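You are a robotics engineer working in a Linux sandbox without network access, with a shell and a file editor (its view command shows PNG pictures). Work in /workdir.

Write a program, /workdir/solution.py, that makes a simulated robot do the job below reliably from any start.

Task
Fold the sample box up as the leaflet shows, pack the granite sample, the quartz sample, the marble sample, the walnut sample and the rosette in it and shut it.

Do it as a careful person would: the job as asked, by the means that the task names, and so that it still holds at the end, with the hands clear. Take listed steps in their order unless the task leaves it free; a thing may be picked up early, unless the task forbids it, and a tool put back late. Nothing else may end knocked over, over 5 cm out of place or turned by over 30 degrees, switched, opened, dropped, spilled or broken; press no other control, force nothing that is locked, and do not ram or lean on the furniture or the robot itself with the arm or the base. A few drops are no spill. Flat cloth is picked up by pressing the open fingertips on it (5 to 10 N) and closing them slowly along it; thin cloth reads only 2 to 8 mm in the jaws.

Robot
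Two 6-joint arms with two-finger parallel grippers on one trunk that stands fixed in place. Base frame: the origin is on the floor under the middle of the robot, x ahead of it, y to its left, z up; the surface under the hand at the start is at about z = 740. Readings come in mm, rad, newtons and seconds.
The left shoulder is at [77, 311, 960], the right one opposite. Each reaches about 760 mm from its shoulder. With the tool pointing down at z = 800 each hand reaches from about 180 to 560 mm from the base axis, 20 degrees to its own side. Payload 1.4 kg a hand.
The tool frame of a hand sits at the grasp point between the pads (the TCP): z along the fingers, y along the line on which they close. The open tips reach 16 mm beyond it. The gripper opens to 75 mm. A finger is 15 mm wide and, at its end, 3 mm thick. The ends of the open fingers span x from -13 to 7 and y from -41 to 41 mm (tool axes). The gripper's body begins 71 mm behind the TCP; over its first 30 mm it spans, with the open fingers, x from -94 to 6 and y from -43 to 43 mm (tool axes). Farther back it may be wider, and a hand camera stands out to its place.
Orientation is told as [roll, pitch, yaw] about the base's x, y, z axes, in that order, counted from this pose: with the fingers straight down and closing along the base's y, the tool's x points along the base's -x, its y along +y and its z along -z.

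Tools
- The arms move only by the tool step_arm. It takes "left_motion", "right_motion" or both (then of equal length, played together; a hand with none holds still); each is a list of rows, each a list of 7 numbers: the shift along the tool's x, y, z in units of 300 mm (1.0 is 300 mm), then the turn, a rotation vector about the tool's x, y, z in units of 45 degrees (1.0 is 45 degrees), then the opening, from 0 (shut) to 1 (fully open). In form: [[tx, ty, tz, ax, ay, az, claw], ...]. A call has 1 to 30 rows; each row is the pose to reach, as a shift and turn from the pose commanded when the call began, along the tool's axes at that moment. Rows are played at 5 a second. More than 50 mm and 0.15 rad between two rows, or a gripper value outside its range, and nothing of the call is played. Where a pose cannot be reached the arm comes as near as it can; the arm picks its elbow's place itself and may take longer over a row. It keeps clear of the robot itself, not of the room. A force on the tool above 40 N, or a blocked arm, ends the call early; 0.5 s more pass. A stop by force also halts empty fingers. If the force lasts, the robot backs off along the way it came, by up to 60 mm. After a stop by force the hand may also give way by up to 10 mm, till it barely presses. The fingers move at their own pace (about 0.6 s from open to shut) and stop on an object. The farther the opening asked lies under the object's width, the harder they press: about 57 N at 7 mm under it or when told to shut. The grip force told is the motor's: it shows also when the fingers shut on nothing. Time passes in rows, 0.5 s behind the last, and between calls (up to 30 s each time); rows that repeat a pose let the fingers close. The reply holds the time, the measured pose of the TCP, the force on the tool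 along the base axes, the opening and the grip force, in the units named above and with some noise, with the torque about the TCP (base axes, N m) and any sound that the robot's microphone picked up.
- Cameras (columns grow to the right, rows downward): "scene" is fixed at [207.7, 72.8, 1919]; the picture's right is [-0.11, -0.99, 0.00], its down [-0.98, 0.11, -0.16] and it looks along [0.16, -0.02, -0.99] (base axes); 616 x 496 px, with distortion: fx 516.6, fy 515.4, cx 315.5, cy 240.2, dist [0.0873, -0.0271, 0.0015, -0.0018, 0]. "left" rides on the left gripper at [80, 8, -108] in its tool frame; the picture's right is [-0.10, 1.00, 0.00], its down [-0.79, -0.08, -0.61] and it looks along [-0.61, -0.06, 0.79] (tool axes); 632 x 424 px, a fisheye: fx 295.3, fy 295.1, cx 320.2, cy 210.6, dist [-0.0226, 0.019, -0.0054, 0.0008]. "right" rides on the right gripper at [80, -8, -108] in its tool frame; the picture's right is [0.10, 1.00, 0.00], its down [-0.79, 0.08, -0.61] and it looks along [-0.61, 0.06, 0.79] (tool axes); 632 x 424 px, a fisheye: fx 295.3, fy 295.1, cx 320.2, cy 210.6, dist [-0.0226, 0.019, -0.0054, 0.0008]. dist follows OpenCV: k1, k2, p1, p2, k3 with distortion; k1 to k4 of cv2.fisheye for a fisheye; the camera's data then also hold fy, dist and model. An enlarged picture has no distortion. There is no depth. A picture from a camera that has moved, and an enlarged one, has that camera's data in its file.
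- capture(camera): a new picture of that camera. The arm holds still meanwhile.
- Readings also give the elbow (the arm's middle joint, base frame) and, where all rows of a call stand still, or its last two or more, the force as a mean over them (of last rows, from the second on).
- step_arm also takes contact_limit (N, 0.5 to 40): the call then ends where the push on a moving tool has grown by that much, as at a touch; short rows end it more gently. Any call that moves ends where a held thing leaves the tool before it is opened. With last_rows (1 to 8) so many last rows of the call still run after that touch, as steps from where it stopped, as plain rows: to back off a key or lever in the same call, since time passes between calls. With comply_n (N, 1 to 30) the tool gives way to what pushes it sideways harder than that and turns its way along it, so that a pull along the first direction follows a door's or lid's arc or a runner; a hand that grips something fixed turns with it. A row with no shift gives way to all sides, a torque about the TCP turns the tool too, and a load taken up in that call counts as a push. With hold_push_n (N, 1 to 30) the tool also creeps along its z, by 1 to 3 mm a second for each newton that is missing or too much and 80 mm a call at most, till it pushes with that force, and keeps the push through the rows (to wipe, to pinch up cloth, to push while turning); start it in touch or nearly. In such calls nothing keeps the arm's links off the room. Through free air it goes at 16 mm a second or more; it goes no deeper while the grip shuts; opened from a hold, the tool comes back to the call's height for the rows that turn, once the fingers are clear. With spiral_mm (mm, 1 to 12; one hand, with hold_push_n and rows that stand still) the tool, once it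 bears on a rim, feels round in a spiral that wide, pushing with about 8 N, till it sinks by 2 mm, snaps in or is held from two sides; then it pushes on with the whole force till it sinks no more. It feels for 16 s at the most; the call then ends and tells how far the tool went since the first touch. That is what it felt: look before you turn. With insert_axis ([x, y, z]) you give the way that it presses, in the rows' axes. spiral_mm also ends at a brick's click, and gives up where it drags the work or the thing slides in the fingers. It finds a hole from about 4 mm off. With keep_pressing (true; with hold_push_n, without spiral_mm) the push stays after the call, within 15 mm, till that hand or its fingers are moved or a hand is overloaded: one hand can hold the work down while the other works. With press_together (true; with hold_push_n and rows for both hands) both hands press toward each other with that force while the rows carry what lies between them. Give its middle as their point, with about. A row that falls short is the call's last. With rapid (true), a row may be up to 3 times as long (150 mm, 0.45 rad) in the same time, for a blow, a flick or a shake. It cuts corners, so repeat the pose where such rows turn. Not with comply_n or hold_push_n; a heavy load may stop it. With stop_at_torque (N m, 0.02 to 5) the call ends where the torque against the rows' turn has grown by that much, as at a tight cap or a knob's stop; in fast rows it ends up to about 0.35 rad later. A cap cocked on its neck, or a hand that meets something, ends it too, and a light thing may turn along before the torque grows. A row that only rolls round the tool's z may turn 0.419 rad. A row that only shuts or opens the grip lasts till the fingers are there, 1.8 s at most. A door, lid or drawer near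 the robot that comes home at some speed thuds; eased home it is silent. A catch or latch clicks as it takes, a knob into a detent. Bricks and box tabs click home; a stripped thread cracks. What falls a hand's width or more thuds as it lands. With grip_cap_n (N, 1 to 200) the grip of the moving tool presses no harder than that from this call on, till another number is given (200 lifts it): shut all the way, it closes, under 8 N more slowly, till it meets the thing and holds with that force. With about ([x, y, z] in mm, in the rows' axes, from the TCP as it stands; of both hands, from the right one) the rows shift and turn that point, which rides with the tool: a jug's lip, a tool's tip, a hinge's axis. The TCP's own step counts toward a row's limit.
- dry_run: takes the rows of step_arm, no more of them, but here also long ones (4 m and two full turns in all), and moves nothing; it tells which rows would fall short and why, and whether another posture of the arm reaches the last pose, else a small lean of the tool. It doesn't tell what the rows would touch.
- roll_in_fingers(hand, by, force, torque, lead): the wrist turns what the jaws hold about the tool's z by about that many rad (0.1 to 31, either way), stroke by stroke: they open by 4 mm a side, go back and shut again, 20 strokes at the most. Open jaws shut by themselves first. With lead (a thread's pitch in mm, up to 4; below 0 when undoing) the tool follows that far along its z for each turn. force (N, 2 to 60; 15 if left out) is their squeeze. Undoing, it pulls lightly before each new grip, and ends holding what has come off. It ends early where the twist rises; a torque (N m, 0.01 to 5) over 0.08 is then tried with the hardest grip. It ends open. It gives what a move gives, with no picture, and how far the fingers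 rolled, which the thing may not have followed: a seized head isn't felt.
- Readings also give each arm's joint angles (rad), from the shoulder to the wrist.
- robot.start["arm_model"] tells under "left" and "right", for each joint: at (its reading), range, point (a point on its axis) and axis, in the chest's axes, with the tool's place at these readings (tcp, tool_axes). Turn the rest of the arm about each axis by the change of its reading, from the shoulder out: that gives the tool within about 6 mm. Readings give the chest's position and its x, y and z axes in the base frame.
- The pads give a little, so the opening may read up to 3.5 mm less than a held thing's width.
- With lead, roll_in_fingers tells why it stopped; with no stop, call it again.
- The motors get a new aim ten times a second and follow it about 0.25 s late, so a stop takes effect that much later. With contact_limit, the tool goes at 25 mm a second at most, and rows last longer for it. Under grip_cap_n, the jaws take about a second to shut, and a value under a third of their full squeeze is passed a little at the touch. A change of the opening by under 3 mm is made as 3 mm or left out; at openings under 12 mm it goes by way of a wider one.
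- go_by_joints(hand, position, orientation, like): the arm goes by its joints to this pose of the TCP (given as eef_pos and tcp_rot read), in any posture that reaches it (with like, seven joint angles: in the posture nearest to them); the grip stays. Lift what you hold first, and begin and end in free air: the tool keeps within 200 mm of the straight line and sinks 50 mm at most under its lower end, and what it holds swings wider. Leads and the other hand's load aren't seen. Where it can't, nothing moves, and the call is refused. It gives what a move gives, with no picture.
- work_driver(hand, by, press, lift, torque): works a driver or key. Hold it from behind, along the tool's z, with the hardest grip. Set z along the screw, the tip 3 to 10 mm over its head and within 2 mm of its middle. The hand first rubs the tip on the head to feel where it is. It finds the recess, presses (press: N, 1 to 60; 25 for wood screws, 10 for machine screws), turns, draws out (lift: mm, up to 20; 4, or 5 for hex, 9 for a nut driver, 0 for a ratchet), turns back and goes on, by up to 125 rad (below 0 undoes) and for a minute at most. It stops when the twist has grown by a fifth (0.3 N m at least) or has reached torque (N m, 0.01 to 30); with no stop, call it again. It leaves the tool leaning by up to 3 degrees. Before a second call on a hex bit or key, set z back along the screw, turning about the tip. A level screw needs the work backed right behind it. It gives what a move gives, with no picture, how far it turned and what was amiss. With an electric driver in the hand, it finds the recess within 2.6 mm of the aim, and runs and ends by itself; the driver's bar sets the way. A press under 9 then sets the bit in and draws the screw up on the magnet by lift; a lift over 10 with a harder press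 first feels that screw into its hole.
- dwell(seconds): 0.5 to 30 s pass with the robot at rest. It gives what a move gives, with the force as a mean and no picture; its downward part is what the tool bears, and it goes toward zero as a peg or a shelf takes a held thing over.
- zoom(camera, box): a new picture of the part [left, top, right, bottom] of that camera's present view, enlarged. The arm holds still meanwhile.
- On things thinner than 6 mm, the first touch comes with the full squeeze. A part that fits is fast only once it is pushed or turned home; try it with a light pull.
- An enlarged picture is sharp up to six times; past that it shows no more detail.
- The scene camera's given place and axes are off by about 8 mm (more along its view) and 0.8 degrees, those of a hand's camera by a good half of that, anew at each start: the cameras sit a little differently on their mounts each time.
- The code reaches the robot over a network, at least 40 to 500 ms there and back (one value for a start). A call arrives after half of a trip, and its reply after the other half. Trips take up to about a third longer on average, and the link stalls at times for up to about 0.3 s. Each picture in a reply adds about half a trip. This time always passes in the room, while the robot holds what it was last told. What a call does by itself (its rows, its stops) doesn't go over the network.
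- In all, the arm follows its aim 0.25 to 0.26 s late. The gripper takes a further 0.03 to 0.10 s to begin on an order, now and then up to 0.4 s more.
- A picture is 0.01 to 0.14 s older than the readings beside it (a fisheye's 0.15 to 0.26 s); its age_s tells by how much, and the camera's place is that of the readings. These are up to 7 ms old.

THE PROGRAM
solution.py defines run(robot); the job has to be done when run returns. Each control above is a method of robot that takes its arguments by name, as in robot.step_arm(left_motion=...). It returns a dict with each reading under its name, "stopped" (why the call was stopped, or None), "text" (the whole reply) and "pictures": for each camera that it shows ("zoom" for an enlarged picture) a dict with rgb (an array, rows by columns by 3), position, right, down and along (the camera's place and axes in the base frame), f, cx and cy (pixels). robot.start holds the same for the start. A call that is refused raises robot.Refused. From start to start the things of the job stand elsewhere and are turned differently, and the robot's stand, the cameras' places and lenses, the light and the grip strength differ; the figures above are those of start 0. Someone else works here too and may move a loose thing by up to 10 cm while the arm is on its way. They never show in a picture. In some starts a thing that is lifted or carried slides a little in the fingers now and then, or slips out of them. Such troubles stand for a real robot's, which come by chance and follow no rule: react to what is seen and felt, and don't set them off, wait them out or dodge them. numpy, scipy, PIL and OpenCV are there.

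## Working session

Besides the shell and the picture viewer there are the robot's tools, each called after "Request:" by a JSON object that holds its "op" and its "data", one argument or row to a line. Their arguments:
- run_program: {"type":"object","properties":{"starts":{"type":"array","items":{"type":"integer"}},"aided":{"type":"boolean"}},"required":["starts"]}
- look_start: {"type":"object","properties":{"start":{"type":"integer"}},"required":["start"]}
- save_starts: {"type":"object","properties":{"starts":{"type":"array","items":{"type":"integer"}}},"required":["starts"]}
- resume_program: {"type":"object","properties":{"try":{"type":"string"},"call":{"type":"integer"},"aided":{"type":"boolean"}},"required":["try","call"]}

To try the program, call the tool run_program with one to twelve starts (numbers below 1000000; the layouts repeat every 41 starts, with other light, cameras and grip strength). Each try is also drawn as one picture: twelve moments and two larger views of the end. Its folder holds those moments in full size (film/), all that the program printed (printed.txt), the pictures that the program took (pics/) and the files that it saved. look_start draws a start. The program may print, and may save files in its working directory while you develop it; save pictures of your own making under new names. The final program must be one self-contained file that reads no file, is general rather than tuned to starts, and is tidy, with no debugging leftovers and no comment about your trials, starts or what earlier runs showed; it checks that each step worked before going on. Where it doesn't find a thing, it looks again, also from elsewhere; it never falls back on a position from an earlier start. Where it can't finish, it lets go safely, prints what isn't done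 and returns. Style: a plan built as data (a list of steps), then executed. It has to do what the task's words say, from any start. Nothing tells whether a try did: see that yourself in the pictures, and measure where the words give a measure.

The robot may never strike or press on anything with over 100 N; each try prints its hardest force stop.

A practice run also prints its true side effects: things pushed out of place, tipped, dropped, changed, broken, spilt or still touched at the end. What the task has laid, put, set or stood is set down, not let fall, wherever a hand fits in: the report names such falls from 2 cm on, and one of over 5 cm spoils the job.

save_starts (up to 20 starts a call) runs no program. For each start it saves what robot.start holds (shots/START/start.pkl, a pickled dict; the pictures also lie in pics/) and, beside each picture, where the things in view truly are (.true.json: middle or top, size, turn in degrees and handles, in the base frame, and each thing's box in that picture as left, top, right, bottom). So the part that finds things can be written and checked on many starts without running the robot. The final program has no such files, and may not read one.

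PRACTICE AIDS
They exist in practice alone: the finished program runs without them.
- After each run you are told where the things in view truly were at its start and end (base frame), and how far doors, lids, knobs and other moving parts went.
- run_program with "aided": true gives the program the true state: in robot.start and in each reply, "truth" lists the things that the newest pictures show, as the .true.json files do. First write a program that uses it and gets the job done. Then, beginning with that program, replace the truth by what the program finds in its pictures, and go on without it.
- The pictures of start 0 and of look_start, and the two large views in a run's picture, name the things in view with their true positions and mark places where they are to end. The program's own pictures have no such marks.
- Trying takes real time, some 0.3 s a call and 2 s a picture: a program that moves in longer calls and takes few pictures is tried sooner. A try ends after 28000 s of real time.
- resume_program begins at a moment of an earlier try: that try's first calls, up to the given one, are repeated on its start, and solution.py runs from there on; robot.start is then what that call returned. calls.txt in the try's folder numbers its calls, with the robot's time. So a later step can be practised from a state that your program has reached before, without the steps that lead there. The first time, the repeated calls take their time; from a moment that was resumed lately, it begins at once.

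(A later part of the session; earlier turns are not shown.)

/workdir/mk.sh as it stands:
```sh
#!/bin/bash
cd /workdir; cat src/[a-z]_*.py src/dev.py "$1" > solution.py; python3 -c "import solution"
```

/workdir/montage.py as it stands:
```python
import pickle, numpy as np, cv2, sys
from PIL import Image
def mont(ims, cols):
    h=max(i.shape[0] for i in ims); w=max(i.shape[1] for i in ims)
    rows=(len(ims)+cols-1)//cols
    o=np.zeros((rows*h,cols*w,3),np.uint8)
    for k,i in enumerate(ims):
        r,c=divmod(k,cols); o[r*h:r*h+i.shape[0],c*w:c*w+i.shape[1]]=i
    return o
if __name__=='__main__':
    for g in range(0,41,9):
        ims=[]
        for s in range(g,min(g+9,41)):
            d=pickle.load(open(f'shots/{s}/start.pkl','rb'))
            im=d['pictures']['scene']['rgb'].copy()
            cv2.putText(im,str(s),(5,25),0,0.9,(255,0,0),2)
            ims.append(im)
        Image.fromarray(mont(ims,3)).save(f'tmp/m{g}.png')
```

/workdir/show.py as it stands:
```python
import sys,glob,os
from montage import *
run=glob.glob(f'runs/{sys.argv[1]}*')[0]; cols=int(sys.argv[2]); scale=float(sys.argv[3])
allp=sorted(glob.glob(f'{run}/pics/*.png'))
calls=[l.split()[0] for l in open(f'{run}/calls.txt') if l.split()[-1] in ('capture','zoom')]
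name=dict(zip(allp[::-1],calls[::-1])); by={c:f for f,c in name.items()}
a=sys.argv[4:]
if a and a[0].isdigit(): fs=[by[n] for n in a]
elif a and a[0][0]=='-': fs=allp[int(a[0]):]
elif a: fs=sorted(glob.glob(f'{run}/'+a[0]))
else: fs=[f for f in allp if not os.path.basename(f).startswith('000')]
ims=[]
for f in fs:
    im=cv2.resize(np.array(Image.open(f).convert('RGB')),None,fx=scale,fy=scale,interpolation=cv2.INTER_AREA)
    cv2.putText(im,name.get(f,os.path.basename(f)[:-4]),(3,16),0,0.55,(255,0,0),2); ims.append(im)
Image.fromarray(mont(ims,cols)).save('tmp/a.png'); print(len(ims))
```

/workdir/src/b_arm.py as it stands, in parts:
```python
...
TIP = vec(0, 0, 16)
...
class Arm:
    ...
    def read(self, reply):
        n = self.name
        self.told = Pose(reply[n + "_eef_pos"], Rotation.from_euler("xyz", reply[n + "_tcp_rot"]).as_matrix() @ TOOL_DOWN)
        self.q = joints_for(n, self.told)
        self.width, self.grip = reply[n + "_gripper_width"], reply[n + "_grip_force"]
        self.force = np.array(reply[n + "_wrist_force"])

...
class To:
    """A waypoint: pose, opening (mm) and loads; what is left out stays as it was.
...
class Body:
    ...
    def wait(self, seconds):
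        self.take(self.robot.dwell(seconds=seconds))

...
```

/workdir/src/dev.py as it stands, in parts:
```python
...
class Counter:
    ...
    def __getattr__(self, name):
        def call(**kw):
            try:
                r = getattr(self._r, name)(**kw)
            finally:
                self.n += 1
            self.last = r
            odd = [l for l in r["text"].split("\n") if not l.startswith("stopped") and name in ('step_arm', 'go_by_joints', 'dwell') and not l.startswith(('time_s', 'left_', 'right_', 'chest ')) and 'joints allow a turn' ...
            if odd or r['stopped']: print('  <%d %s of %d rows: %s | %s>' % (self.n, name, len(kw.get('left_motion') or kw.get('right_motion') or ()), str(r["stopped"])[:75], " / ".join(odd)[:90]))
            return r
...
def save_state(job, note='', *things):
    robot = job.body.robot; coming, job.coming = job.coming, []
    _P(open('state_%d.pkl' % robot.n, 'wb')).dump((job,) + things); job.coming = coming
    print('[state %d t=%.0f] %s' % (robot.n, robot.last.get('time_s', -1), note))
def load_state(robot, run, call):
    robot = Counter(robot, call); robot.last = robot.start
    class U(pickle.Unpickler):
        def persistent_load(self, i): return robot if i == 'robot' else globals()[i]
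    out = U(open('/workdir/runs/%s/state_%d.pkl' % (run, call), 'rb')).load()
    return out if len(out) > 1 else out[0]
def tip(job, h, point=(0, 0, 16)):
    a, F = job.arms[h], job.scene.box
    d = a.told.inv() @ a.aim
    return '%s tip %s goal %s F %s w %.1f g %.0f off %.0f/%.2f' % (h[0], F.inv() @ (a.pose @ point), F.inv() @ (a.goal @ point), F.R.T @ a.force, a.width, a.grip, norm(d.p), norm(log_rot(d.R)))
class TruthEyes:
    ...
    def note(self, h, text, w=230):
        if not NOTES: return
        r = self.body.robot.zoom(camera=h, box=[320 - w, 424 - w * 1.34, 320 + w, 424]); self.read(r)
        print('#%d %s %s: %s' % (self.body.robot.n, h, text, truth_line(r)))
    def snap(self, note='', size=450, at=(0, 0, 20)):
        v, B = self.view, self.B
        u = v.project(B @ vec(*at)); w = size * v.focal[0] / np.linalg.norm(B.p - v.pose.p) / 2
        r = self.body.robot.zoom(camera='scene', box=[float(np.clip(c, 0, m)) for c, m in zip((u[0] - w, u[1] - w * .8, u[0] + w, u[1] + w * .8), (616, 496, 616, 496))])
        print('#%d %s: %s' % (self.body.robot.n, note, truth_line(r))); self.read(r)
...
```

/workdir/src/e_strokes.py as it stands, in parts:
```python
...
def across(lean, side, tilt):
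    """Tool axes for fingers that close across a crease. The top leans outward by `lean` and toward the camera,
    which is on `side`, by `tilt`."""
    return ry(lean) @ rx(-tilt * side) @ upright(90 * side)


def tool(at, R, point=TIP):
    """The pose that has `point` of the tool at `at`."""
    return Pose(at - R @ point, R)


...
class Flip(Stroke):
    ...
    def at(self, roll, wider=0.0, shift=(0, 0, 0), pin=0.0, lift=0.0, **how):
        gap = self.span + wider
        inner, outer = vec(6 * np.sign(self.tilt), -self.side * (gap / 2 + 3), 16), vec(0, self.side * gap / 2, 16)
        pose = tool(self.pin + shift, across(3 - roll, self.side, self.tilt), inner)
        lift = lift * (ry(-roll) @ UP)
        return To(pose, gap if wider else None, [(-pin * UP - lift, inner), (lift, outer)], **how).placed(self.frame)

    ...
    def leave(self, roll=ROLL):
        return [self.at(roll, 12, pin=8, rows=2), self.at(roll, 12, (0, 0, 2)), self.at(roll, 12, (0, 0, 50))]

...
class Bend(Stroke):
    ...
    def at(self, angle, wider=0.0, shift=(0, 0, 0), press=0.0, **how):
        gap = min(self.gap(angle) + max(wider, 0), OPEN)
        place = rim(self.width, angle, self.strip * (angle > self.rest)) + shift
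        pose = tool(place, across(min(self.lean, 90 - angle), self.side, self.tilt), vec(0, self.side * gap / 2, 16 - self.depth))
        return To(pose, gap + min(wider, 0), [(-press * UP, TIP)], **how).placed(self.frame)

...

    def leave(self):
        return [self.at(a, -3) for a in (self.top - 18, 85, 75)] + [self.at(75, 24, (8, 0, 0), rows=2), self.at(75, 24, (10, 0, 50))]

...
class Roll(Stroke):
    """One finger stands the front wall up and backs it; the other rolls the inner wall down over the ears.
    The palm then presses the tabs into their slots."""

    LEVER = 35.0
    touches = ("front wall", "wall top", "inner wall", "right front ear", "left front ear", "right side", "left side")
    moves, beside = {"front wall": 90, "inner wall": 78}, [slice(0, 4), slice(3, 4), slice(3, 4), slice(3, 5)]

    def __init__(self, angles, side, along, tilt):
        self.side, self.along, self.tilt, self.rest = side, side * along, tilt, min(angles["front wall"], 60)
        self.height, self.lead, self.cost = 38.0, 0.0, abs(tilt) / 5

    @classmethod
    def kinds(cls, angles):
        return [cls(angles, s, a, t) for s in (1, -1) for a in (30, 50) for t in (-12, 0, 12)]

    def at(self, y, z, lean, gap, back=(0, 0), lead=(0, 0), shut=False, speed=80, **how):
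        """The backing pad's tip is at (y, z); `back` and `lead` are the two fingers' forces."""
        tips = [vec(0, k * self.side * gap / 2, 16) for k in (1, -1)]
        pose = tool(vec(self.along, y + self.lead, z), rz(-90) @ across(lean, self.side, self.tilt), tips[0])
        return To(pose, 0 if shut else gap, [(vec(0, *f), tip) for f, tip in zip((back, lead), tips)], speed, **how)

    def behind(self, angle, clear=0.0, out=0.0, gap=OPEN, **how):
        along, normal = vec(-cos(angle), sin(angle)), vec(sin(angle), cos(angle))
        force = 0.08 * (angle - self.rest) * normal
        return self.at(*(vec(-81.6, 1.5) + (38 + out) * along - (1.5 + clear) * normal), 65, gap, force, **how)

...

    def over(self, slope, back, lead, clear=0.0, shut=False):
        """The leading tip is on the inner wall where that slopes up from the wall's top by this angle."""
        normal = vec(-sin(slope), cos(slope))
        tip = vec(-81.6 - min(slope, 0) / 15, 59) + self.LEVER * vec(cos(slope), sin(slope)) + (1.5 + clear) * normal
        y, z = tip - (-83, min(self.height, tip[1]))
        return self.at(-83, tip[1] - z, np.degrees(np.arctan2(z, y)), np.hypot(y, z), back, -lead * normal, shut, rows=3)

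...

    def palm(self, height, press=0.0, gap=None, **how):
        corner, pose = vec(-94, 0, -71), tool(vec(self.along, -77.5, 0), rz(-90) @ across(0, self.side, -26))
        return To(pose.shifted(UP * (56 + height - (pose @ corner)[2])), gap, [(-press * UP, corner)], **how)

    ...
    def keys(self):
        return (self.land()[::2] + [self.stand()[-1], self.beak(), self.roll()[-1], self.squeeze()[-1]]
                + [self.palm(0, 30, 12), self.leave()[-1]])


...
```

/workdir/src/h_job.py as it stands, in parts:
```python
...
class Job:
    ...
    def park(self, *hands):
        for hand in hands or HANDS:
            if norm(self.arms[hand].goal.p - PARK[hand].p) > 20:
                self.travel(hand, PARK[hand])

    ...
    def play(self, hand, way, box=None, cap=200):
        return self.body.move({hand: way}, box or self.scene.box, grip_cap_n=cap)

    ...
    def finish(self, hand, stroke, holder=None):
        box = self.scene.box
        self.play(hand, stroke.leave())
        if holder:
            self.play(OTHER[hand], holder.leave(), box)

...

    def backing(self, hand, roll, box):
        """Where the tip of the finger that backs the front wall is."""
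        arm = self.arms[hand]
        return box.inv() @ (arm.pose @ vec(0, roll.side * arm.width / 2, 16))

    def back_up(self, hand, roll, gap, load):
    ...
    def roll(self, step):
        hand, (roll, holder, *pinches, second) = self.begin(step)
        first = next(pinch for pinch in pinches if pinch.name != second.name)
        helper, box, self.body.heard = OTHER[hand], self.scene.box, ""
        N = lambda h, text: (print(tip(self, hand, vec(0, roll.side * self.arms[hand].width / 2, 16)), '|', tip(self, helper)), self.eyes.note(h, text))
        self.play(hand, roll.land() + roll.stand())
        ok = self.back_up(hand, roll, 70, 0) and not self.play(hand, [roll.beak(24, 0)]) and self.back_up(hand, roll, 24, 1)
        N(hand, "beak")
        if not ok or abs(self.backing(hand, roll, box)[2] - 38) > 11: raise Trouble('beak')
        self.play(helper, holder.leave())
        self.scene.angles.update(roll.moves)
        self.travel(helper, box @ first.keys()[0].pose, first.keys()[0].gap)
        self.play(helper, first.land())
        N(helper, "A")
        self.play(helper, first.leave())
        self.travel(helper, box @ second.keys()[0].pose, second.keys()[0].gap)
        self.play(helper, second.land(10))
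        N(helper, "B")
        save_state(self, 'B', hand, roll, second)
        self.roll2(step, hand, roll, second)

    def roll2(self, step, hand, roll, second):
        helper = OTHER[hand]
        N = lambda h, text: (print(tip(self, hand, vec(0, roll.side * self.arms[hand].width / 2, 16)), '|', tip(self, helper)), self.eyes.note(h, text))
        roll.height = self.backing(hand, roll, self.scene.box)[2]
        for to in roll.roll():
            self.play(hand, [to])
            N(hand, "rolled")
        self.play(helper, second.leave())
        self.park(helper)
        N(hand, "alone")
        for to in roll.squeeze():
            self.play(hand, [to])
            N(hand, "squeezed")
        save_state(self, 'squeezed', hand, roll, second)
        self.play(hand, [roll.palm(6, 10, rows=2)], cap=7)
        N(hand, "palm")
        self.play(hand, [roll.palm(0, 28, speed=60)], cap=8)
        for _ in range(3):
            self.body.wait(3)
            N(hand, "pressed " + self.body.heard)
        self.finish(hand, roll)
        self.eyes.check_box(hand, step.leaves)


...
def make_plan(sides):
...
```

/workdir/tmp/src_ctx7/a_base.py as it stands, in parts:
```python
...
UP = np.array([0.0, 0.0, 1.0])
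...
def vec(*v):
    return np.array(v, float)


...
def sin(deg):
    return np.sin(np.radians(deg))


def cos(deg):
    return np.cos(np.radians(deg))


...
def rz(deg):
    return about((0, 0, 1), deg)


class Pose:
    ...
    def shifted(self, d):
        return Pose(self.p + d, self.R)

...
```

View /workdir/tmp/a.png

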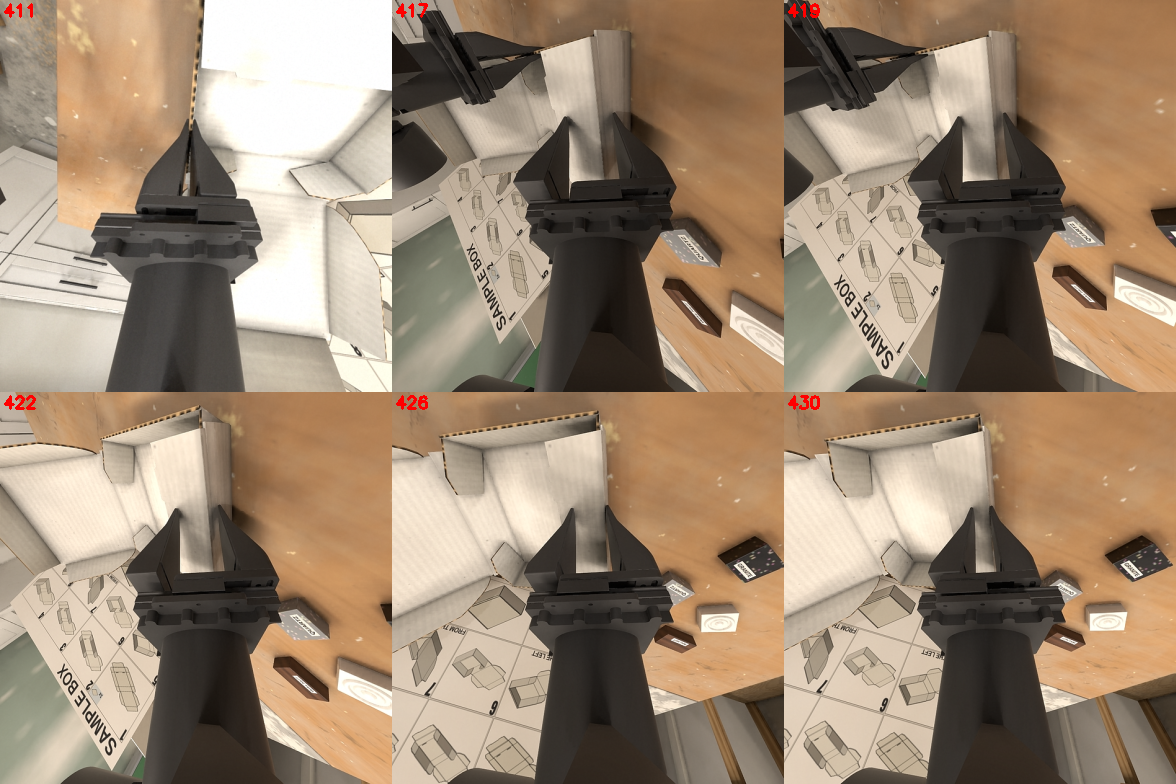

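```bash
cd /workdir && python3 - <<'E'
p='src/e_strokes.py'; s=open(p).read()
a=s.index("    def over(self, slope, back, lead"); b=s.index("    def palm(self")
s=s[:a]+'''    def over(self, height, lean, gap, back=0.0, press=0.0, reach=LEVER, **how):
        """The leading tip is over the inner wall, `reach` inside the front wall."""
        return self.at(reach - 81.6 - gap * cos(lean), height - gap * sin(lean), lean, gap, (back, 0), (0, -press), **how)

    def roll(self):
        return [self.at(-84, 40, 60, 48, (4, -1), rows=4), self.over(80, 48, 56, 4, rows=3), self.over(66, 40, 49, 4, 3, rows=3),
                self.over(62, 38, 48, 2, 9, rows=3)]

    def push(self, height, press):
        return self.over(height, np.interp(height, (30, 60), (0, 12)), 42, 0, press, np.interp(height, (20, 60), (31, self.LEVER)), rows=4)

    def squeeze(self):
        return [self.at(-85, 20, 0, 30, lead=(0, -8), rows=3), self.at(-83, 20, 0, 10, lead=(0, -8), shut=True, rows=5)]

'''+s[b:]
s=s.replace("""        self.height, self.lead, self.cost = 38.0, 0.0, abs(tilt) / 5""","""        self.lead, self.cost = 0.0, abs(tilt) / 5""")
s=s.replace("self.roll()[-1], self.squeeze()[-1]]","self.roll()[-1], self.push(55, 24)]")
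open(p,'w').write(s)
p='src/h_job.py'; s=open(p).read()
a=s.index("        roll.height = self.backing("); b=s.index("        for to in roll.squeeze():")
s=s[:a]+'''        roll.lead = 0
        self.play(hand, roll.roll())
        N(hand, "rolled")
        self.play(helper, second.leave())
        self.park(helper)
        height = 60
        for press in (16, 24, 24, 30, 30, 30, 30, 30):
            self.play(hand, [roll.push(height - 5, press)])
            self.body.wait(1)
            height = self.backing(hand, roll, self.scene.box, -1)[2]
            N(hand, "pushed %d" % press)
            if height < 30:
                break
'''+s[b:]
s=s.replace("""    def backing(self, hand, roll, box):""","""    def backing(self, hand, roll, box, finger=1):""").replace("vec(0, roll.side * arm.width / 2, 16))\n","vec(0, finger * roll.side * arm.width / 2, 16))\n")
s=s.replace("""(print(tip(self, hand, vec(0, roll.side * self.arms[hand].width / 2, 16)), '|', tip(self, helper)), self.eyes.note(h, text))
        roll.lead""","""(print(tip(self, hand, vec(0, -roll.side * self.arms[hand].width / 2, 16))), self.eyes.note(h, text))
        roll.lead""")
open(p,'w').write(s)
E
cat > exp/e35.py <<'E'
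def run(robot):
    job, hand, roll, second = load_state(robot, '065_start39', 411)
    job.roll2(make_plan(job.sides)[19], hand, roll, second)
    save_state(job, 'end')
E
./mk.sh exp/e35.py
```

```text
(no output)
```

Request:
{"op": "resume_program", "data": {
  "try": "065_start39",
  "call": 411,
  "aided": true
}}

```text
start 39: the program ran to its end; ended at 1021 s after 28 calls; force stops 1, the hardest at 55 N; side effects: sample box front is still touched; sample box inner is still touched; picture: runs/066_start39/film.png
truly, at the start (base frame, mm): sample box middle [420.0, -113.0, 741.0], turned -165.0 degrees; granite sample middle [377.0, 186.0, 750.0], turned 70.0 degrees; sample box inside top [420.0, -114.0, 743.0], turned -165.0 degrees; quartz sample middle [477.0, 130.0, 750.0], turned -102.0 degrees; marble sample middle [259.0, 308.0, 750.0], turned 135.0 degrees; walnut sample middle [607.0, 226.0, 749.0], turned -94.0 degrees; rosette middle [506.0, 245.0, 750.0], turned -142.0 degrees; sample box right front ear middle [275.0, -39.0, 741.0], turned to -0.0 degrees (shut 90.0, open 0.0); sample box inner wall middle [378.0, 47.0, 741.0], turned to -0.0 degrees (shut 90.0, open 0.0); sample box right side middle [301.0, -143.0, 741.0], turned to 0.0 degrees (shut 90.0, open 0.0); sample box front wall middle [393.0, -9.0, 741.0], turned to -0.0 degrees (shut 90.0, open 0.0); sample box wall top middle [386.0, 19.0, 741.0], turned to -0.0 degrees (shut 90.0, open 0.0); sample box left front ear middle [511.0, 22.0, 741.0], turned to -0.0 degrees (shut 90.0, open 0.0); sample box right back ear middle [328.0, -246.0, 741.0], turned to 0.0 degrees (shut 90.0, open 0.0); sample box back wall middle [447.0, -216.0, 741.0],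 turned to -0.0 degrees (shut 90.0, open 0.0); sample box left side middle [538.0, -82.0, 741.0], turned to 0.0 degrees (shut 90.0, open 0.0)
truly, at the end (base frame, mm): sample box middle [409.0, -61.0, 822.0], turned -151.0 degrees; granite sample middle [377.0, 186.0, 750.0], turned 70.0 degrees; sample box inside top [409.0, -62.0, 823.0], turned -151.0 degrees; quartz sample middle [477.0, 130.0, 750.0], turned -102.0 degrees; marble sample middle [259.0, 308.0, 750.0], turned 135.0 degrees; walnut sample middle [607.0, 226.0, 749.0], turned -94.0 degrees; rosette middle [506.0, 245.0, 750.0], turned -142.0 degrees; sample box inner wall middle [371.0, -3.0, 849.0], turned to 129.1 degrees (shut 90.0, open 0.0); sample box front wall middle [366.0, 12.0, 832.0], turned to 90.4 degrees (shut 90.0, open 0.0); sample box wall top middle [360.0, 14.0, 861.0], turned to 8.3 degrees (shut 90.0, open 0.0); sample box right front ear middle [308.0, -24.0, 823.0], turned to 89.9 degrees (shut 90.0, open 0.0); sample box right side middle [318.0, -106.0, 830.0], turned to 85.6 degrees (shut 90.0, open 0.0); sample box left side middle [488.0, -12.0, 863.0], turned to 85.6 degrees (shut 90.0, open 0.0); sample box right back ear middle [380.0, -164.0, 851.0], turned to 82.2 degrees (shut 90.0, open 0.0); sample box back wall middle [450.0, -147.0, 856.0], turned to 44.1 degrees (shut 90.0, open 0.0); sample box left back ear middle [501.0, -97.0, 874.0], turned to 82.2 degrees (shut 90.0, open 0.0)
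truly, parts that move: sample box right front ear turns from 90 (shut) to 0 (open) degrees: -0 at the start, -0 to 114.6 on the way, 89.9 at the end; sample box inner wall turns from 90 (shut) to 0 (open) degrees: -0 at the start, -0 to 129.1 on the way, 129.1 at the end; sample box right side turns from 90 (shut) to 0 (open) degrees: 0 at the start, 0 to 92 on the way, 85.6 at the end; sample box front wall turns from 90 (shut) to 0 (open) degrees: -0 at the start, -0 to 98.5 on the way, 90.4 at the end; sample box wall top turns from 90 (shut) to 0 (open) degrees: -0 at the start, -1.5 to 21.6 on the way, 8.3 at the end; sample box left front ear turns from 90 (shut) to 0 (open) degrees: -0 at the start, -0 to 114.7 on the way, 89.9 at the end; sample box right back ear turns from 90 (shut) to 0 (open) degrees: 0 at the start, 0 to 88.7 on the way, 82.2 at the end; sample box back wall turns from 90 (shut) to 0 (open) degrees: -0 at the start, -0 to 52.2 on the way, 44.1 at the end
l tip [ 29.3 -42.8  67.2] goal [ 30.  -46.   62.5] F [-2.8 -1.6  9.3] w 49.7 g 2 off 54/0.16
#413 left rolled: box [417, -88, 741] y206 t0 WT=4 IW=72 RS=92 FW=90 RFE=90 RBE=89 LFE=98 BW=47 RW=63 LS=74
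l tip [ 28.6 -44.2  52.2] goal [ 30.  -47.2  55. ] F [ 0.5 -0.3 13.9] w 41.9 g 2 off 76/0.23
#418 left pushed 16: box [418, -88, 741] y206 t0 IW=92 WT=5 FW=91 RFE=91 LFE=100 RS=79 LS=80 RBE=76 BW=45 LBE=77
l tip [ 29.2 -47.3  40.9] goal [ 30.  -48.   47.1] F [ 0.2  0.6 20.6] w 41.9 g 2 off 103/0.31
#421 left pushed 24: box [418, -88, 741] y206 t0 WT=9 IW=102 FW=91 RFE=91 LFE=98 RS=81 LS=84 RBE=78 BW=45 LBE=81
l tip [ 26.6 -44.8  24.5] goal [ 30.  -49.1  35.9] F [ 0.4  3.9 18.9] w 41.9 g 2 off 95/0.28
#424 left pushed 24: box [418, -87, 741] y206 t0 IW=110 WT=22 FW=91 RFE=91 LFE=91 RS=84 LS=84 RBE=80 BW=45 LBE=80
  <425 step_arm of 3 rows: stopped in row 1 (left hand): the force on the tool passed its limit at 55  | >
l tip [ 23.4 -55.8   3.9] goal [ 23.4 -55.8   3.9] F [-0.   0.4  0.4] w 40.6 g 15 off 0/0.00
#426 left squeezed: box [413, -73, 742] y205 t0 FW=90 IW=116 RFE=90 WT=13 RS=84 LFE=90 LS=84 RBE=80 BW=44 LBE=80
l tip [ 22.7 -64.7   2.3] goal [ 30.  -58.4  20. ] F [ 3.5 -3.4  3.4] w 39.4 g 51 off 11/0.04
#428 left squeezed: box [410, -68, 741] y204 t0 FW=90 IW=122 RFE=90 WT=7 RS=84 LFE=90 LS=84 RBE=81 BW=44 LBE=81
[state 428 t=-1] squeezed
l tip [ 23.3 -63.3  17.8] goal [ 30.  -57.5  25. ] F [ 3.3 -5.1 10.3] w 40.1 g 9 off 30/0.10
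#430 left palm: box [412, -68, 754] y205 t7 FW=90 IW=119 WT=10 RFE=90 RS=84 LFE=90 LS=84 RBE=81 BW=44 LBE=81
l tip [ 25.5 -66.5   9. ] goal [ 30.  -57.7  19. ] F [ 1.2  1.8 27.2] w 39.8 g 7 off 88/0.22
#433 left pressed : box [413, -67, 752] y206 t6 FW=89 IW=118 RFE=90 WT=14 RS=84 LFE=90 LS=84 RBE=81 BW=44 LBE=81
l tip [ 28.6 -64.5   8. ] goal [ 30.  -57.7  19. ] F [ 1.1  2.2 26.9] w 39.8 g 9 off 87/0.22
#435 left pressed : box [415, -68, 745] y207 t2 IW=120 FW=90 WT=16 RFE=90 RS=85 LFE=90 LS=85 RBE=82 BW=44 LBE=82
l tip [ 28.4 -64.8   7.8] goal [ 30.  -57.7  19. ] F [ 1.3  1.  27. ] w 39.8 g 9 off 87/0.22
#437 left pressed : box [415, -67, 744] y207 t2 IW=121 FW=90 WT=16 RFE=90 RS=85 LFE=90 LS=85 RBE=82 BW=44 LBE=82
#439 left {'front wall': 90, 'wall top': 85, 'inner wall': 95, 'right side': 89, 'left side': 89}: box [409, -61, 822] y209 t14 IW=129 FW=90 WT=8 RFE=90 RS=86 LFE=90 LS=86 RBE=82 BW=44
[state 439 t=-1] end
```

```bash
cd /workdir && python3 - <<'E'
p='src/e_strokes.py'; s=open(p).read()
a=s.index("    def push(self, height, press):"); b=s.index("    def palm(self")
s=s[:a]+'''    def push(self, height, press):
        """The fork narrows as it sinks, so that the leading tip stays on the inner wall's face."""
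        lean, gap = np.interp(height, (35, 55), (0, 12)), np.interp(height, (25, 35, 45, 55), (18, 27, 33, 37))
        return self.at(-84.5, height - gap * sin(lean), lean, gap, lead=(0, -press), rows=4)

    def squeeze(self, height, press):
        return self.at(-83, height, 0, 10, lead=(0, -press), shut=True, rows=5)

'''+s[b:]
open(p,'w').write(s)
p='src/h_job.py'; s=open(p).read()
s=s.replace("""            if height < 30:
                break
        for to in roll.squeeze():""","""            if height < 35:
                break
        for to in (roll.squeeze(height, 14), roll.at(-86, 20, 0, 20, rows=4), roll.squeeze(20, 5)):""")
open(p,'w').write(s)
E
./mk.sh exp/e35.py
```

```text
(no output)
```

Request:
{"op": "resume_program", "data": {
  "try": "065_start39",
  "call": 411,
  "aided": true
}}

```text
start 39: the program ran to its end; ended at 1025 s after 30 calls; force stops 0; side effects: none; picture: runs/067_start39/film.png
truly, at the start (base frame, mm): sample box middle [420.0, -113.0, 741.0], turned -165.0 degrees; granite sample middle [377.0, 186.0, 750.0], turned 70.0 degrees; sample box inside top [420.0, -114.0, 743.0], turned -165.0 degrees; quartz sample middle [477.0, 130.0, 750.0], turned -102.0 degrees; marble sample middle [259.0, 308.0, 750.0], turned 135.0 degrees; walnut sample middle [607.0, 226.0, 749.0], turned -94.0 degrees; rosette middle [506.0, 245.0, 750.0], turned -142.0 degrees; sample box right front ear middle [275.0, -39.0, 741.0], turned to -0.0 degrees (shut 90.0, open 0.0); sample box inner wall middle [378.0, 47.0, 741.0], turned to -0.0 degrees (shut 90.0, open 0.0); sample box right side middle [301.0, -143.0, 741.0], turned to 0.0 degrees (shut 90.0, open 0.0); sample box front wall middle [393.0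, -9.0, 741.0], turned to -0.0 degrees (shut 90.0, open 0.0); sample box wall top middle [386.0, 19.0, 741.0], turned to -0.0 degrees (shut 90.0, open 0.0); sample box left front ear middle [511.0, 22.0, 741.0], turned to -0.0 degrees (shut 90.0, open 0.0); sample box right back ear middle [328.0, -246.0, 741.0], turned to 0.0 degrees (shut 90.0, open 0.0); sample box back wall middle [447.0, -216.0, 741.0], turned to -0.0 degrees (shut 90.0, open 0.0); sample box left side middle [538.0, -82.0, 741.0], turned to 0.0 degrees (shut 90.0, open 0.0)
truly, at the end (base frame, mm): sample box middle [413.0, -85.0, 752.0], turned -155.0 degrees; granite sample middle [377.0, 186.0, 750.0], turned 70.0 degrees; sample box inside top [414.0, -86.0, 753.0], turned -155.0 degrees; quartz sample middle [477.0, 130.0, 750.0], turned -102.0 degrees; marble sample middle [259.0, 308.0, 750.0], turned 135.0 degrees; walnut sample middle [607.0, 226.0, 749.0], turned -94.0 degrees; rosette middle [506.0, 245.0, 750.0], turned -142.0 degrees; sample box inner wall middle [385.0, -23.0, 822.0], turned to 72.2 degrees (shut 90.0, open 0.0); sample box wall top middle [375.0, 0.0, 816.0], turned to 25.3 degrees (shut 90.0, open 0.0); sample box front wall middle [377.0, -5.0, 788.0], turned to 68.1 degrees (shut 90.0, open 0.0); sample box right front ear middle [314.0, -45.0, 794.0], turned to 83.2 degrees (shut 90.0, open 0.0); sample box right side middle [322.0, -130.0, 777.0], turned to 76.9 degrees (shut 90.0, open 0.0); sample box left side middle [508.0, -45.0, 777.0], turned to 76.9 degrees (shut 90.0, open 0.0); sample box right back ear middle [382.0, -197.0, 772.0], turned to 74.1 degrees (shut 90.0, open 0.0); sample box back wall middle [455.0, -177.0, 757.0], turned to 43.6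 degrees (shut 90.0, open 0.0); sample box left back ear middle [519.0, -134.0, 772.0], turned to 74.1 degrees (shut 90.0, open 0.0)
truly, parts that move: sample box right front ear turns from 90 (shut) to 0 (open) degrees: -0 at the start, -0 to 90.7 on the way, 83.2 at the end; sample box inner wall turns from 90 (shut) to 0 (open) degrees: -0 at the start, -0 to 124.2 on the way, 72.2 at the end; sample box right side turns from 90 (shut) to 0 (open) degrees: 0 at the start, 0 to 92 on the way, 76.9 at the end; sample box front wall turns from 90 (shut) to 0 (open) degrees: -0 at the start, -0 to 90.6 on the way, 68.1 at the end; sample box wall top turns from 90 (shut) to 0 (open) degrees: -0 at the start, -0 to 45.8 on the way, 25.3 at the end; sample box left front ear turns from 90 (shut) to 0 (open) degrees: -0 at the start, -0 to -0 on the way, -0 at the end; sample box right back ear turns from 90 (shut) to 0 (open) degrees: 0 at the start, 0 to 88.7 on the way, 74.1 at the end; sample box back wall turns from 90 (shut) to 0 (open) degrees: -0 at the start, -0 to 47.3 on the way, 43.6 at the end
l tip [ 29.2 -42.7  67.1] goal [ 30.  -46.   62.5] F [-2.5 -0.7  9.2] w 49.7 g 2 off 54/0.16
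#413 left rolled: box [417, -88, 741] y206 t0 WT=4 IW=72 RS=92 FW=90 RFE=90 RBE=89 BW=47 RW=63 LS=74
l tip [ 28.9 -45.3  53.5] goal [ 30.  -47.6  55.1] F [ 0.5 -0.7 13.3] w 38.6 g 6 off 78/0.24
#418 left pushed 16: box [418, -88, 741] y206 t0 IW=92 WT=3 FW=90 RFE=90 RS=79 LS=79 RBE=76 BW=45 LBE=76
l tip [ 29.3 -48.   43.6] goal [ 30.  -49.6  48.6] F [ 1.1 -1.3 21.4] w 36.2 g 8 off 105/0.31
#421 left pushed 24: box [418, -87, 741] y206 t0 WT=6 IW=104 FW=90 RFE=90 RS=80 LS=84 RBE=77 BW=45 LBE=80
l tip [ 27.2 -52.   34.3] goal [ 30.  -54.5  38.7] F [ 0.3  0.8 21. ] w 31.0 g 12 off 96/0.26
#424 left pushed 24: box [418, -87, 741] y206 t0 WT=14 IW=113 FW=90 RFE=90 RS=83 LS=83 RBE=80 BW=45 LBE=80
l tip [ 26.2 -60.9  34.8] goal [ 30.  -67.6  34.3] F [ 2.9 -4.3 13.5] w 20.9 g 44 off 57/0.15
#426 left squeezed: box [418, -88, 741] y206 t0 WT=25 IW=118 FW=90 RFE=90 RS=85 LS=85 RBE=82 BW=45 LBE=82
l tip [ 28.9 -55.   36.6] goal [ 30.  -65.2  20. ] F [ 1.  -5.6  6.5] w 21.7 g 15 off 21/0.03
#428 left squeezed: box [419, -91, 741] y206 t0 WT=25 IW=118 FW=90 RFE=90 RS=85 LS=85 RBE=82 BW=45 LBE=82
l tip [ 26.2 -62.6  35.7] goal [ 30.  -71.1  20. ] F [-3.1  4.8  9.2] w 14.0 g 36 off 35/0.07
#430 left squeezed: box [419, -91, 741] y206 t0 WT=35 IW=124 FW=90 RFE=90 RS=86 LS=86 RBE=83 BW=45 LBE=83
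[state 430 t=-1] squeezed
l tip [ 29.4 -64.   35.7] goal [ 30.  -70.9  25. ] F [-4.   3.6  8.1] w 13.4 g 8 off 47/0.11
#432 left palm: box [419, -91, 741] y206 t0 WT=39 IW=123 FW=90 RFE=90 RS=87 LS=87 RBE=84 BW=45 LBE=84
l tip [ 33.5 -66.1  28.2] goal [ 30.  -70.9  19. ] F [-1.8  0.7 26.9] w 13.4 g 7 off 107/0.23
#435 left pressed : box [417, -91, 742] y206 t0 WT=43 IW=122 FW=90 RFE=90 RS=87 LS=87 RBE=84 BW=45 LBE=84
l tip [ 33.6 -66.7  27.8] goal [ 30. -71.  19.] F [-2.6  1.7 27.2] w 13.2 g 6 off 106/0.23
#437 left pressed : box [417, -91, 742] y206 t0 WT=44 IW=122 FW=90 RFE=90 RS=87 LS=87 RBE=84 BW=45 LBE=84
l tip [ 33.7 -66.9  27.5] goal [ 30.  -71.1  19. ] F [-3.3  0.6 27.1] w 13.0 g 5 off 106/0.23
#439 left pressed : box [417, -91, 742] y206 t0 WT=46 IW=121 FW=90 RFE=90 RS=87 LS=87 RBE=84 BW=45 LBE=84
#441 left {'front wall': 90, 'wall top': 85, 'inner wall': 95, 'right side': 89, 'left side': 89}: box [412, -81, 754] y204 t9 WT=26 IW=74 FW=72 RFE=85 RS=79 LS=79 RBE=76 BW=44 LBE=76
[state 441 t=-1] end
```

```bash
cd /workdir && python3 - <<'E'
p='src/e_strokes.py'; s=open(p).read()
a=s.index("    def at(self, y, z, lean, gap, back"); b=s.index("    def behind(self")
s=s[:a]+'''    def at(self, y, z, lean, gap, back=(0, 0), lead=(0, 0), tilt=None, speed=80, **how):
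        """The backing pad's tip is at (y, z); `back` and `lead` are the two fingers' forces."""
        tips = [vec(0, k * self.side * gap / 2, 16) for k in (1, -1)]
        pose = tool(vec(self.along, y + self.lead, z), rz(-90) @ across(lean, self.side, self.tilt if tilt is None else tilt), tips[0])
        return To(pose, gap, [(vec(0, *f), tip) for f, tip in zip((back, lead), tips)], speed, **how)

'''+s[b:]
a=s.index("    def push(self, height, press):"); b=s.index("    def leave(self):\n        return [self.palm(0)")
s=s[:a]+'''    def push(self, height, press):
        """The fork narrows as it sinks, so that the leading tip stays on the inner wall's face."""
        lean, gap = np.interp(height, (35, 55), (8, 15)), np.interp(height, (25, 35, 45, 55), (20, 28, 34, 38))
        return self.at(-84.5, height - gap * sin(lean), lean, gap, lead=(0, -press), tilt=self.PALM_TILT, rows=4)

    def palm(self, height, press=0.0, gap=0.0, **how):
        corner, pose = vec(-94, 0, -71), tool(vec(self.along, -77.5, 0), rz(-90) @ across(0, self.side, self.PALM_TILT))
        return To(pose.shifted(UP * (56 + height - (pose @ corner)[2])), gap, [(-press * UP, (corner + TIP) / 2)], **how)

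'''+s[b:]
s=s.replace("    LEVER = 35.0\n","    LEVER, PALM_TILT = 35.0, -26.0\n")
s=s.replace("for a in (30, 50) for t in (-12, 0, 12)]","for a in (42, 58) for t in (-12, 0, 12)]")
open(p,'w').write(s)
p='src/h_job.py'; s=open(p).read()
a=s.index("        for to in (roll.squeeze(height, 14)"); b=s.index("        self.finish(hand, roll)")
s=s[:a]+'''        for _ in range(5):
            self.play(hand, [roll.palm(0, 26, rows=6)])
            N(hand, "squeezed " + self.body.heard)
            self.play(hand, [To(rows=2)], cap=7)
            self.body.wait(3)
            N(hand, "pressed " + self.body.heard)
            if self.body.heard.count("click") > 1:
                break
        save_state(self, 'pressed', hand, roll, second)
        self.body.wait(5)
        N(hand, "pressed " + self.body.heard)
        self.eyes.snap('pressed', 250, (0, -80, 50))
'''+s[b:]
open(p,'w').write(s)
E
sed -i 's/    job.roll2(/    roll.along = 42; job.body.heard = ""\n    job.roll2(/' exp/e35.py; ./mk.sh exp/e35.py
```

```text
(no output)
```

Request:
{"op": "resume_program", "data": {
  "try": "065_start39",
  "call": 411,
  "aided": true
}}

```text
start 39: the program ran to its end; ended at 1044 s after 43 calls; force stops 0; side effects: none; picture: runs/068_start39/film.png
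truly, at the start (base frame, mm): sample box middle [420.0, -113.0, 741.0], turned -165.0 degrees; granite sample middle [377.0, 186.0, 750.0], turned 70.0 degrees; sample box inside top [420.0, -114.0, 743.0], turned -165.0 degrees; quartz sample middle [477.0, 130.0, 750.0], turned -102.0 degrees; marble sample middle [259.0, 308.0, 750.0], turned 135.0 degrees; walnut sample middle [607.0, 226.0, 749.0], turned -94.0 degrees; rosette middle [506.0, 245.0, 750.0], turned -142.0 degrees; sample box right front ear middle [275.0, -39.0, 741.0], turned to -0.0 degrees (shut 90.0, open 0.0); sample box inner wall middle [378.0, 47.0, 741.0], turned to -0.0 degrees (shut 90.0, open 0.0); sample box right side middle [301.0, -143.0, 741.0], turned to 0.0 degrees (shut 90.0, open 0.0); sample box front wall middle [393.0, -9.0, 741.0], turned to -0.0 degrees (shut 90.0, open 0.0); sample box wall top middle [386.0, 19.0, 741.0], turned to -0.0 degrees (shut 90.0, open 0.0); sample box left front ear middle [511.0, 22.0, 741.0], turned to -0.0 degrees (shut 90.0, open 0.0); sample box right back ear middle [328.0, -246.0, 741.0], turned to 0.0 degrees (shut 90.0, open 0.0); sample box back wall middle [447.0, -216.0, 741.0], turned to -0.0 degrees (shut 90.0, open 0.0); sample box left side middle [538.0, -82.0, 741.0], turned to 0.0 degrees (shut 90.0, open 0.0)
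truly, at the end (base frame, mm): sample box middle [417.0, -85.0, 741.0], turned -153.0 degrees; granite sample middle [377.0, 186.0, 750.0], turned 70.0 degrees; sample box inside top [417.0, -86.0, 743.0], turned -153.0 degrees; quartz sample middle [477.0, 130.0, 750.0], turned -102.0 degrees; marble sample middle [259.0, 308.0, 750.0], turned 135.0 degrees; walnut sample middle [607.0, 226.0, 749.0], turned -94.0 degrees; rosette middle [506.0, 245.0, 750.0], turned -142.0 degrees; sample box wall top middle [381.0, -15.0, 794.0], turned to 73.8 degrees (shut 90.0, open 0.0); sample box inner wall middle [383.0, -18.0, 769.0], turned to 105.0 degrees (shut 90.0, open 0.0); sample box front wall middle [380.0, -12.0, 767.0], turned to 89.7 degrees (shut 90.0, open 0.0); sample box right side middle [330.0, -128.0, 767.0], turned to 88.5 degrees (shut 90.0, open 0.0); sample box left side middle [503.0, -41.0, 767.0], turned to 88.5 degrees (shut 90.0, open 0.0); sample box right back ear middle [392.0, -188.0, 768.0], turned to 85.0 degrees (shut 90.0, open 0.0); sample box back wall middle [462.0, -174.0, 759.0], turned to 43.5 degrees (shut 90.0, open 0.0); sample box left back ear middle [514.0, -126.0, 768.0], turned to 85.0 degrees (shut 90.0, open 0.0); sample box right lid wing middle [401.0, -279.0, 843.0], turned to 63.0 degrees (shut 90.0, open 0.0)
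truly, parts that move: sample box right front ear turns from 90 (shut) to 0 (open) degrees: -0 at the start, -0 to 91 on the way, 89.6 at the end; sample box inner wall turns from 90 (shut) to 0 (open) degrees: -0 at the start, -0 to 120.6 on the way, 105 at the end; sample box right side turns from 90 (shut) to 0 (open) degrees: 0 at the start, 0 to 92 on the way, 88.5 at the end; sample box front wall turns from 90 (shut) to 0 (open) degrees: -0 at the start, -0 to 90.7 on the way, 89.7 at the end; sample box wall top turns from 90 (shut) to 0 (open) degrees: -0 at the start, -0 to 79.1 on the way, 73.8 at the end; sample box left front ear turns from 90 (shut) to 0 (open) degrees: -0 at the start, -0 to -0 on the way, -0 at the end; sample box right back ear turns from 90 (shut) to 0 (open) degrees: 0 at the start, 0 to 88.7 on the way, 85 at the end; sample box back wall turns from 90 (shut) to 0 (open) degrees: -0 at the start, -0 to 47.3 on the way, 43.5 at the end
.2] goal [ 42.  -67.4  19. ] F [-3.1 -1.4 24.6] w 20.4 g 41 off 104/0.22
#426 left squeezed : box [418, -88, 741] y206 t0 WT=36 IW=117 RFE=90 FW=90 RS=86 LS=86 RBE=83 BW=45 LBE=83
l tip [ 34.8 -71.7   8.8] goal [ 42.1 -71.1  19. ] F [ 2.6  2.4 23.2] w 13.0 g 4 off 88/0.14
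#429 left pressed : box [417, -87, 742] y206 t0 IW=119 FW=90 RFE=90 WT=56 RS=88 LS=88 RBE=84 BW=45 LBE=84
l tip [ 34.5 -73.9   8.5] goal [ 42.  -73.1  19. ] F [ 2.4  1.6 25.4] w 8.9 g 43 off 88/0.14
#431 left squeezed : box [418, -89, 742] y205 t0 IW=121 FW=90 RFE=90 WT=59 RS=88 LS=88 RBE=85 BW=45 LBE=85
l tip [ 33.9 -72.7   8.5] goal [ 42.1 -72.9  19. ] F [ 2.2  0.  24.5] w 9.5 g 8 off 88/0.14
#434 left pressed : box [418, -89, 742] y205 t0 IW=118 FW=90 RFE=90 WT=62 RS=88 LS=88 RBE=85 BW=45 LBE=85
l tip [ 34.6 -74.    8.3] goal [ 42.  -73.1  19. ] F [ 0.9  1.3 23.9] w 8.9 g 54 off 87/0.14
#436 left squeezed : box [418, -89, 742] y205 t0 IW=117 FW=90 RFE=90 WT=63 RS=88 LS=88 RBE=85 BW=45 LBE=85
l tip [ 33.9 -72.5   8.4] goal [ 42.1 -72.9  19. ] F [ 2.5  0.6 24. ] w 9.5 g 9 off 88/0.14
#439 left pressed : box [418, -89, 742] y205 t0 IW=113 FW=90 RFE=90 WT=67 RS=88 LS=88 RBE=85 BW=45 LBE=85
l tip [ 34.4 -74.2   7.7] goal [ 42.  -73.1  19. ] F [ 1.2  3.5 23.7] w 9.0 g 54 off 87/0.14
#441 left squeezed : box [418, -89, 741] y205 t0 IW=113 FW=90 RFE=90 WT=67 RS=88 LS=88 RBE=85 BW=45 LBE=85
l tip [ 34.1 -72.9   7.7] goal [ 42.1 -72.8  19. ] F [ 2.7  0.9 23.9] w 9.6 g 8 off 87/0.14
#444 left pressed : box [418, -89, 742] y205 t0 IW=110 FW=90 RFE=90 WT=71 RS=88 LS=88 RBE=85 BW=45 LBE=85
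l tip [ 34.2 -73.4   7.5] goal [ 42.  -73.1  19. ] F [ 2.3  1.  24.7] w 9.0 g 54 off 87/0.14
#446 left squeezed : box [418, -89, 742] y205 t0 IW=110 FW=90 RFE=90 WT=71 RS=88 LS=88 RBE=85 BW=45 LBE=85
l tip [ 33.4 -72.4   7.5] goal [ 42.1 -72.8  19. ] F [ 2.5 -0.6 23.9] w 9.6 g 9 off 88/0.14
#449 left pressed : box [418, -89, 742] y205 t0 IW=105 FW=90 RFE=90 WT=75 RS=89 LS=89 RBE=85 BW=45 LBE=85
[state 449 t=-1] pressed
l tip [ 33.2 -72.4   7.1] goal [ 42.1 -72.8  19. ] F [ 3.2 -0.2 24.4] w 9.6 g 9 off 87/0.14
#451 left pressed : box [418, -89, 742] y205 t0 IW=101 FW=90 RFE=90 WT=79 RS=89 LS=89 RBE=85 BW=45 LBE=85
#452 pressed: box [418, -89, 742] y205 t0 IW=101 FW=90 RFE=90 WT=79 RS=89 LS=89 RBE=86 BW=45 LBE=86
#454 left {'front wall': 90, 'wall top': 85, 'inner wall': 95, 'right side': 89, 'left side': 89}: box [417, -85, 741] y207 t0 WT=74 RFE=90 IW=105 FW=90 RS=88 LS=88 RBE=85 BW=44 LBE=85
[state 454 t=-1] end
```

```bash
cd /workdir && grep -n "<\|click" runs/068_start39/printed.txt | cut -c1-200; head -12 runs/068_start39/printed.txt | cut -c1-170; python3 show.py 068_start39 2 0.8 452 451; grep -rh "click" runs/04[6-9]*/printed.txt runs/05[0-3]*/printed.txt | cut -c1-250 | head
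```

```text
l tip [ 41.2 -42.6  66.9] goal [ 42.  -46.   62.4] F [-0.8 -0.9  9.1] w 49.6 g 1 off 54/0.17
#413 left rolled: box [418, -88, 741] y206 t0 RS=92 WT=4 IW=73 RFE=90 FW=90 RBE=89 BW=47 RW=63 LS=75
l tip [ 38.9 -44.8  52.5] goal [ 42.  -47.3  55.1] F [ 0.5 -0.7 13.7] w 39.1 g 6 off 78/0.22
#418 left pushed 16: box [418, -88, 741] y206 t0 IW=95 WT=4 RFE=90 FW=90 RS=79 LS=80 RBE=76 BW=45 LBE=77 RW=63
l tip [ 38.7 -47.8  40.4] goal [ 42.  -49.6  47.6] F [-0.1  1.9 20.1] w 36.5 g 5 off 108/0.33
#421 left pushed 24: box [418, -88, 741] y206 t0 WT=10 IW=106 RFE=90 FW=90 RS=81 LS=84 RBE=78 BW=45 LBE=81 RW=63
l tip [ 38.6 -54.1  32.4] goal [ 42.  -56.3  35.5] F [ 0.1  0.2 21.8] w 28.9 g 9 off 107/0.30
#424 left pushed 24: box [418, -88, 741] y206 t0 WT=19 IW=114 RFE=90 FW=90 RS=84 LS=84 RBE=81 BW=45 LBE=81 RW=63
l tip [ 41.5 -61.8  25.2] goal [ 42.  -67.4  19. ] F [-3.1 -1.4 24.6] w 20.4 g 41 off 104/0.22
#426 left squeezed : box [418, -88, 741] y206 t0 WT=36 IW=117 RFE=90 FW=90 RS=86 LS=86 RBE=83 BW=45 LBE=83
l tip [ 34.8 -71.7   8.8] goal [ 42.1 -71.1  19. ] F [ 2.6  2.4 23.2] w 13.0 g 4 off 88/0.14
#429 left pressed : box [417, -87, 742] y206 t0 IW=119 FW=90 RFE=90 WT=56 RS=88 LS=88 RBE=84 BW=45 LBE=84
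2
['time_s: 442.9', 'heard: click, click'] ['chest position', 'chest axes', 'heard', 'truth', 'pictures'] [-1.9, 5.1, 28.2]
```

View /workdir/tmp/a.png

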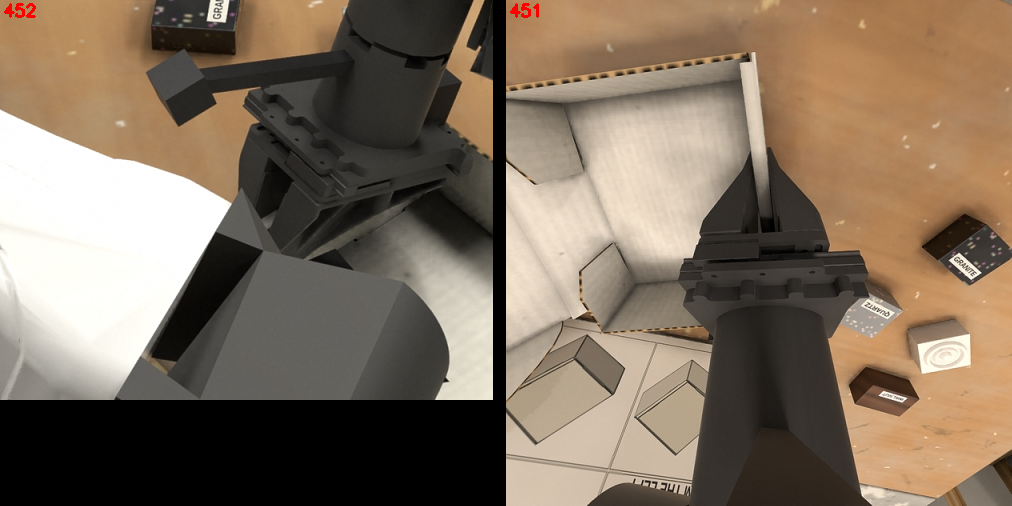

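```bash
cd /workdir && python3 - <<'E'
p='src/e_strokes.py'; s=open(p).read()
a=s.index("    def palm(self"); b=s.index("    def leave(self):\n        return [self.palm(0)")
s=s[:a]+'''    def palm(self, height, press=0.0, gap=0.0, **how):
        corner, pose = vec(-80, 0, -71), tool(vec(self.along, -77.5, 0), rz(-90) @ across(0, self.side, self.PALM_TILT))
        return To(pose.shifted(UP * (56 + height - (pose @ corner)[2])), gap, [(-press * UP, corner)], **how)

'''+s[b:]
s=s.replace("LEVER, PALM_TILT = 35.0, -26.0","LEVER, PALM_TILT = 35.0, -28.0")
open(p,'w').write(s)
p='src/h_job.py'; s=open(p).read()
a=s.index("        for _ in range(5):\n            self.play(hand, [roll.palm(0, 26"); b=s.index("        self.finish(hand, roll)")
s=s[:a]+'''        self.play(hand, [roll.palm(0, 22, rows=6)])
        N(hand, "squeezed " + self.body.heard)
        self.play(hand, [To(rows=2)], cap=5)
        self.play(hand, [roll.palm(0, 33, rows=4)], cap=5)
        for _ in range(7):
            self.body.wait(3)
            N(hand, "pressed " + self.body.heard)
'''+s[b:]
open(p,'w').write(s)
p='src/dev.py'; s=open(p).read()
s=s.replace("            self.last = r\n","            self.last = r\n            if name in ('zoom', 'capture') and 'heard' in r['text']: print('  <%d %s heard %s>' % (self.n, name, r.get('heard')))\n")
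open(p,'w').write(s)
E
./mk.sh exp/e35.py
```

```text
(no output)
```

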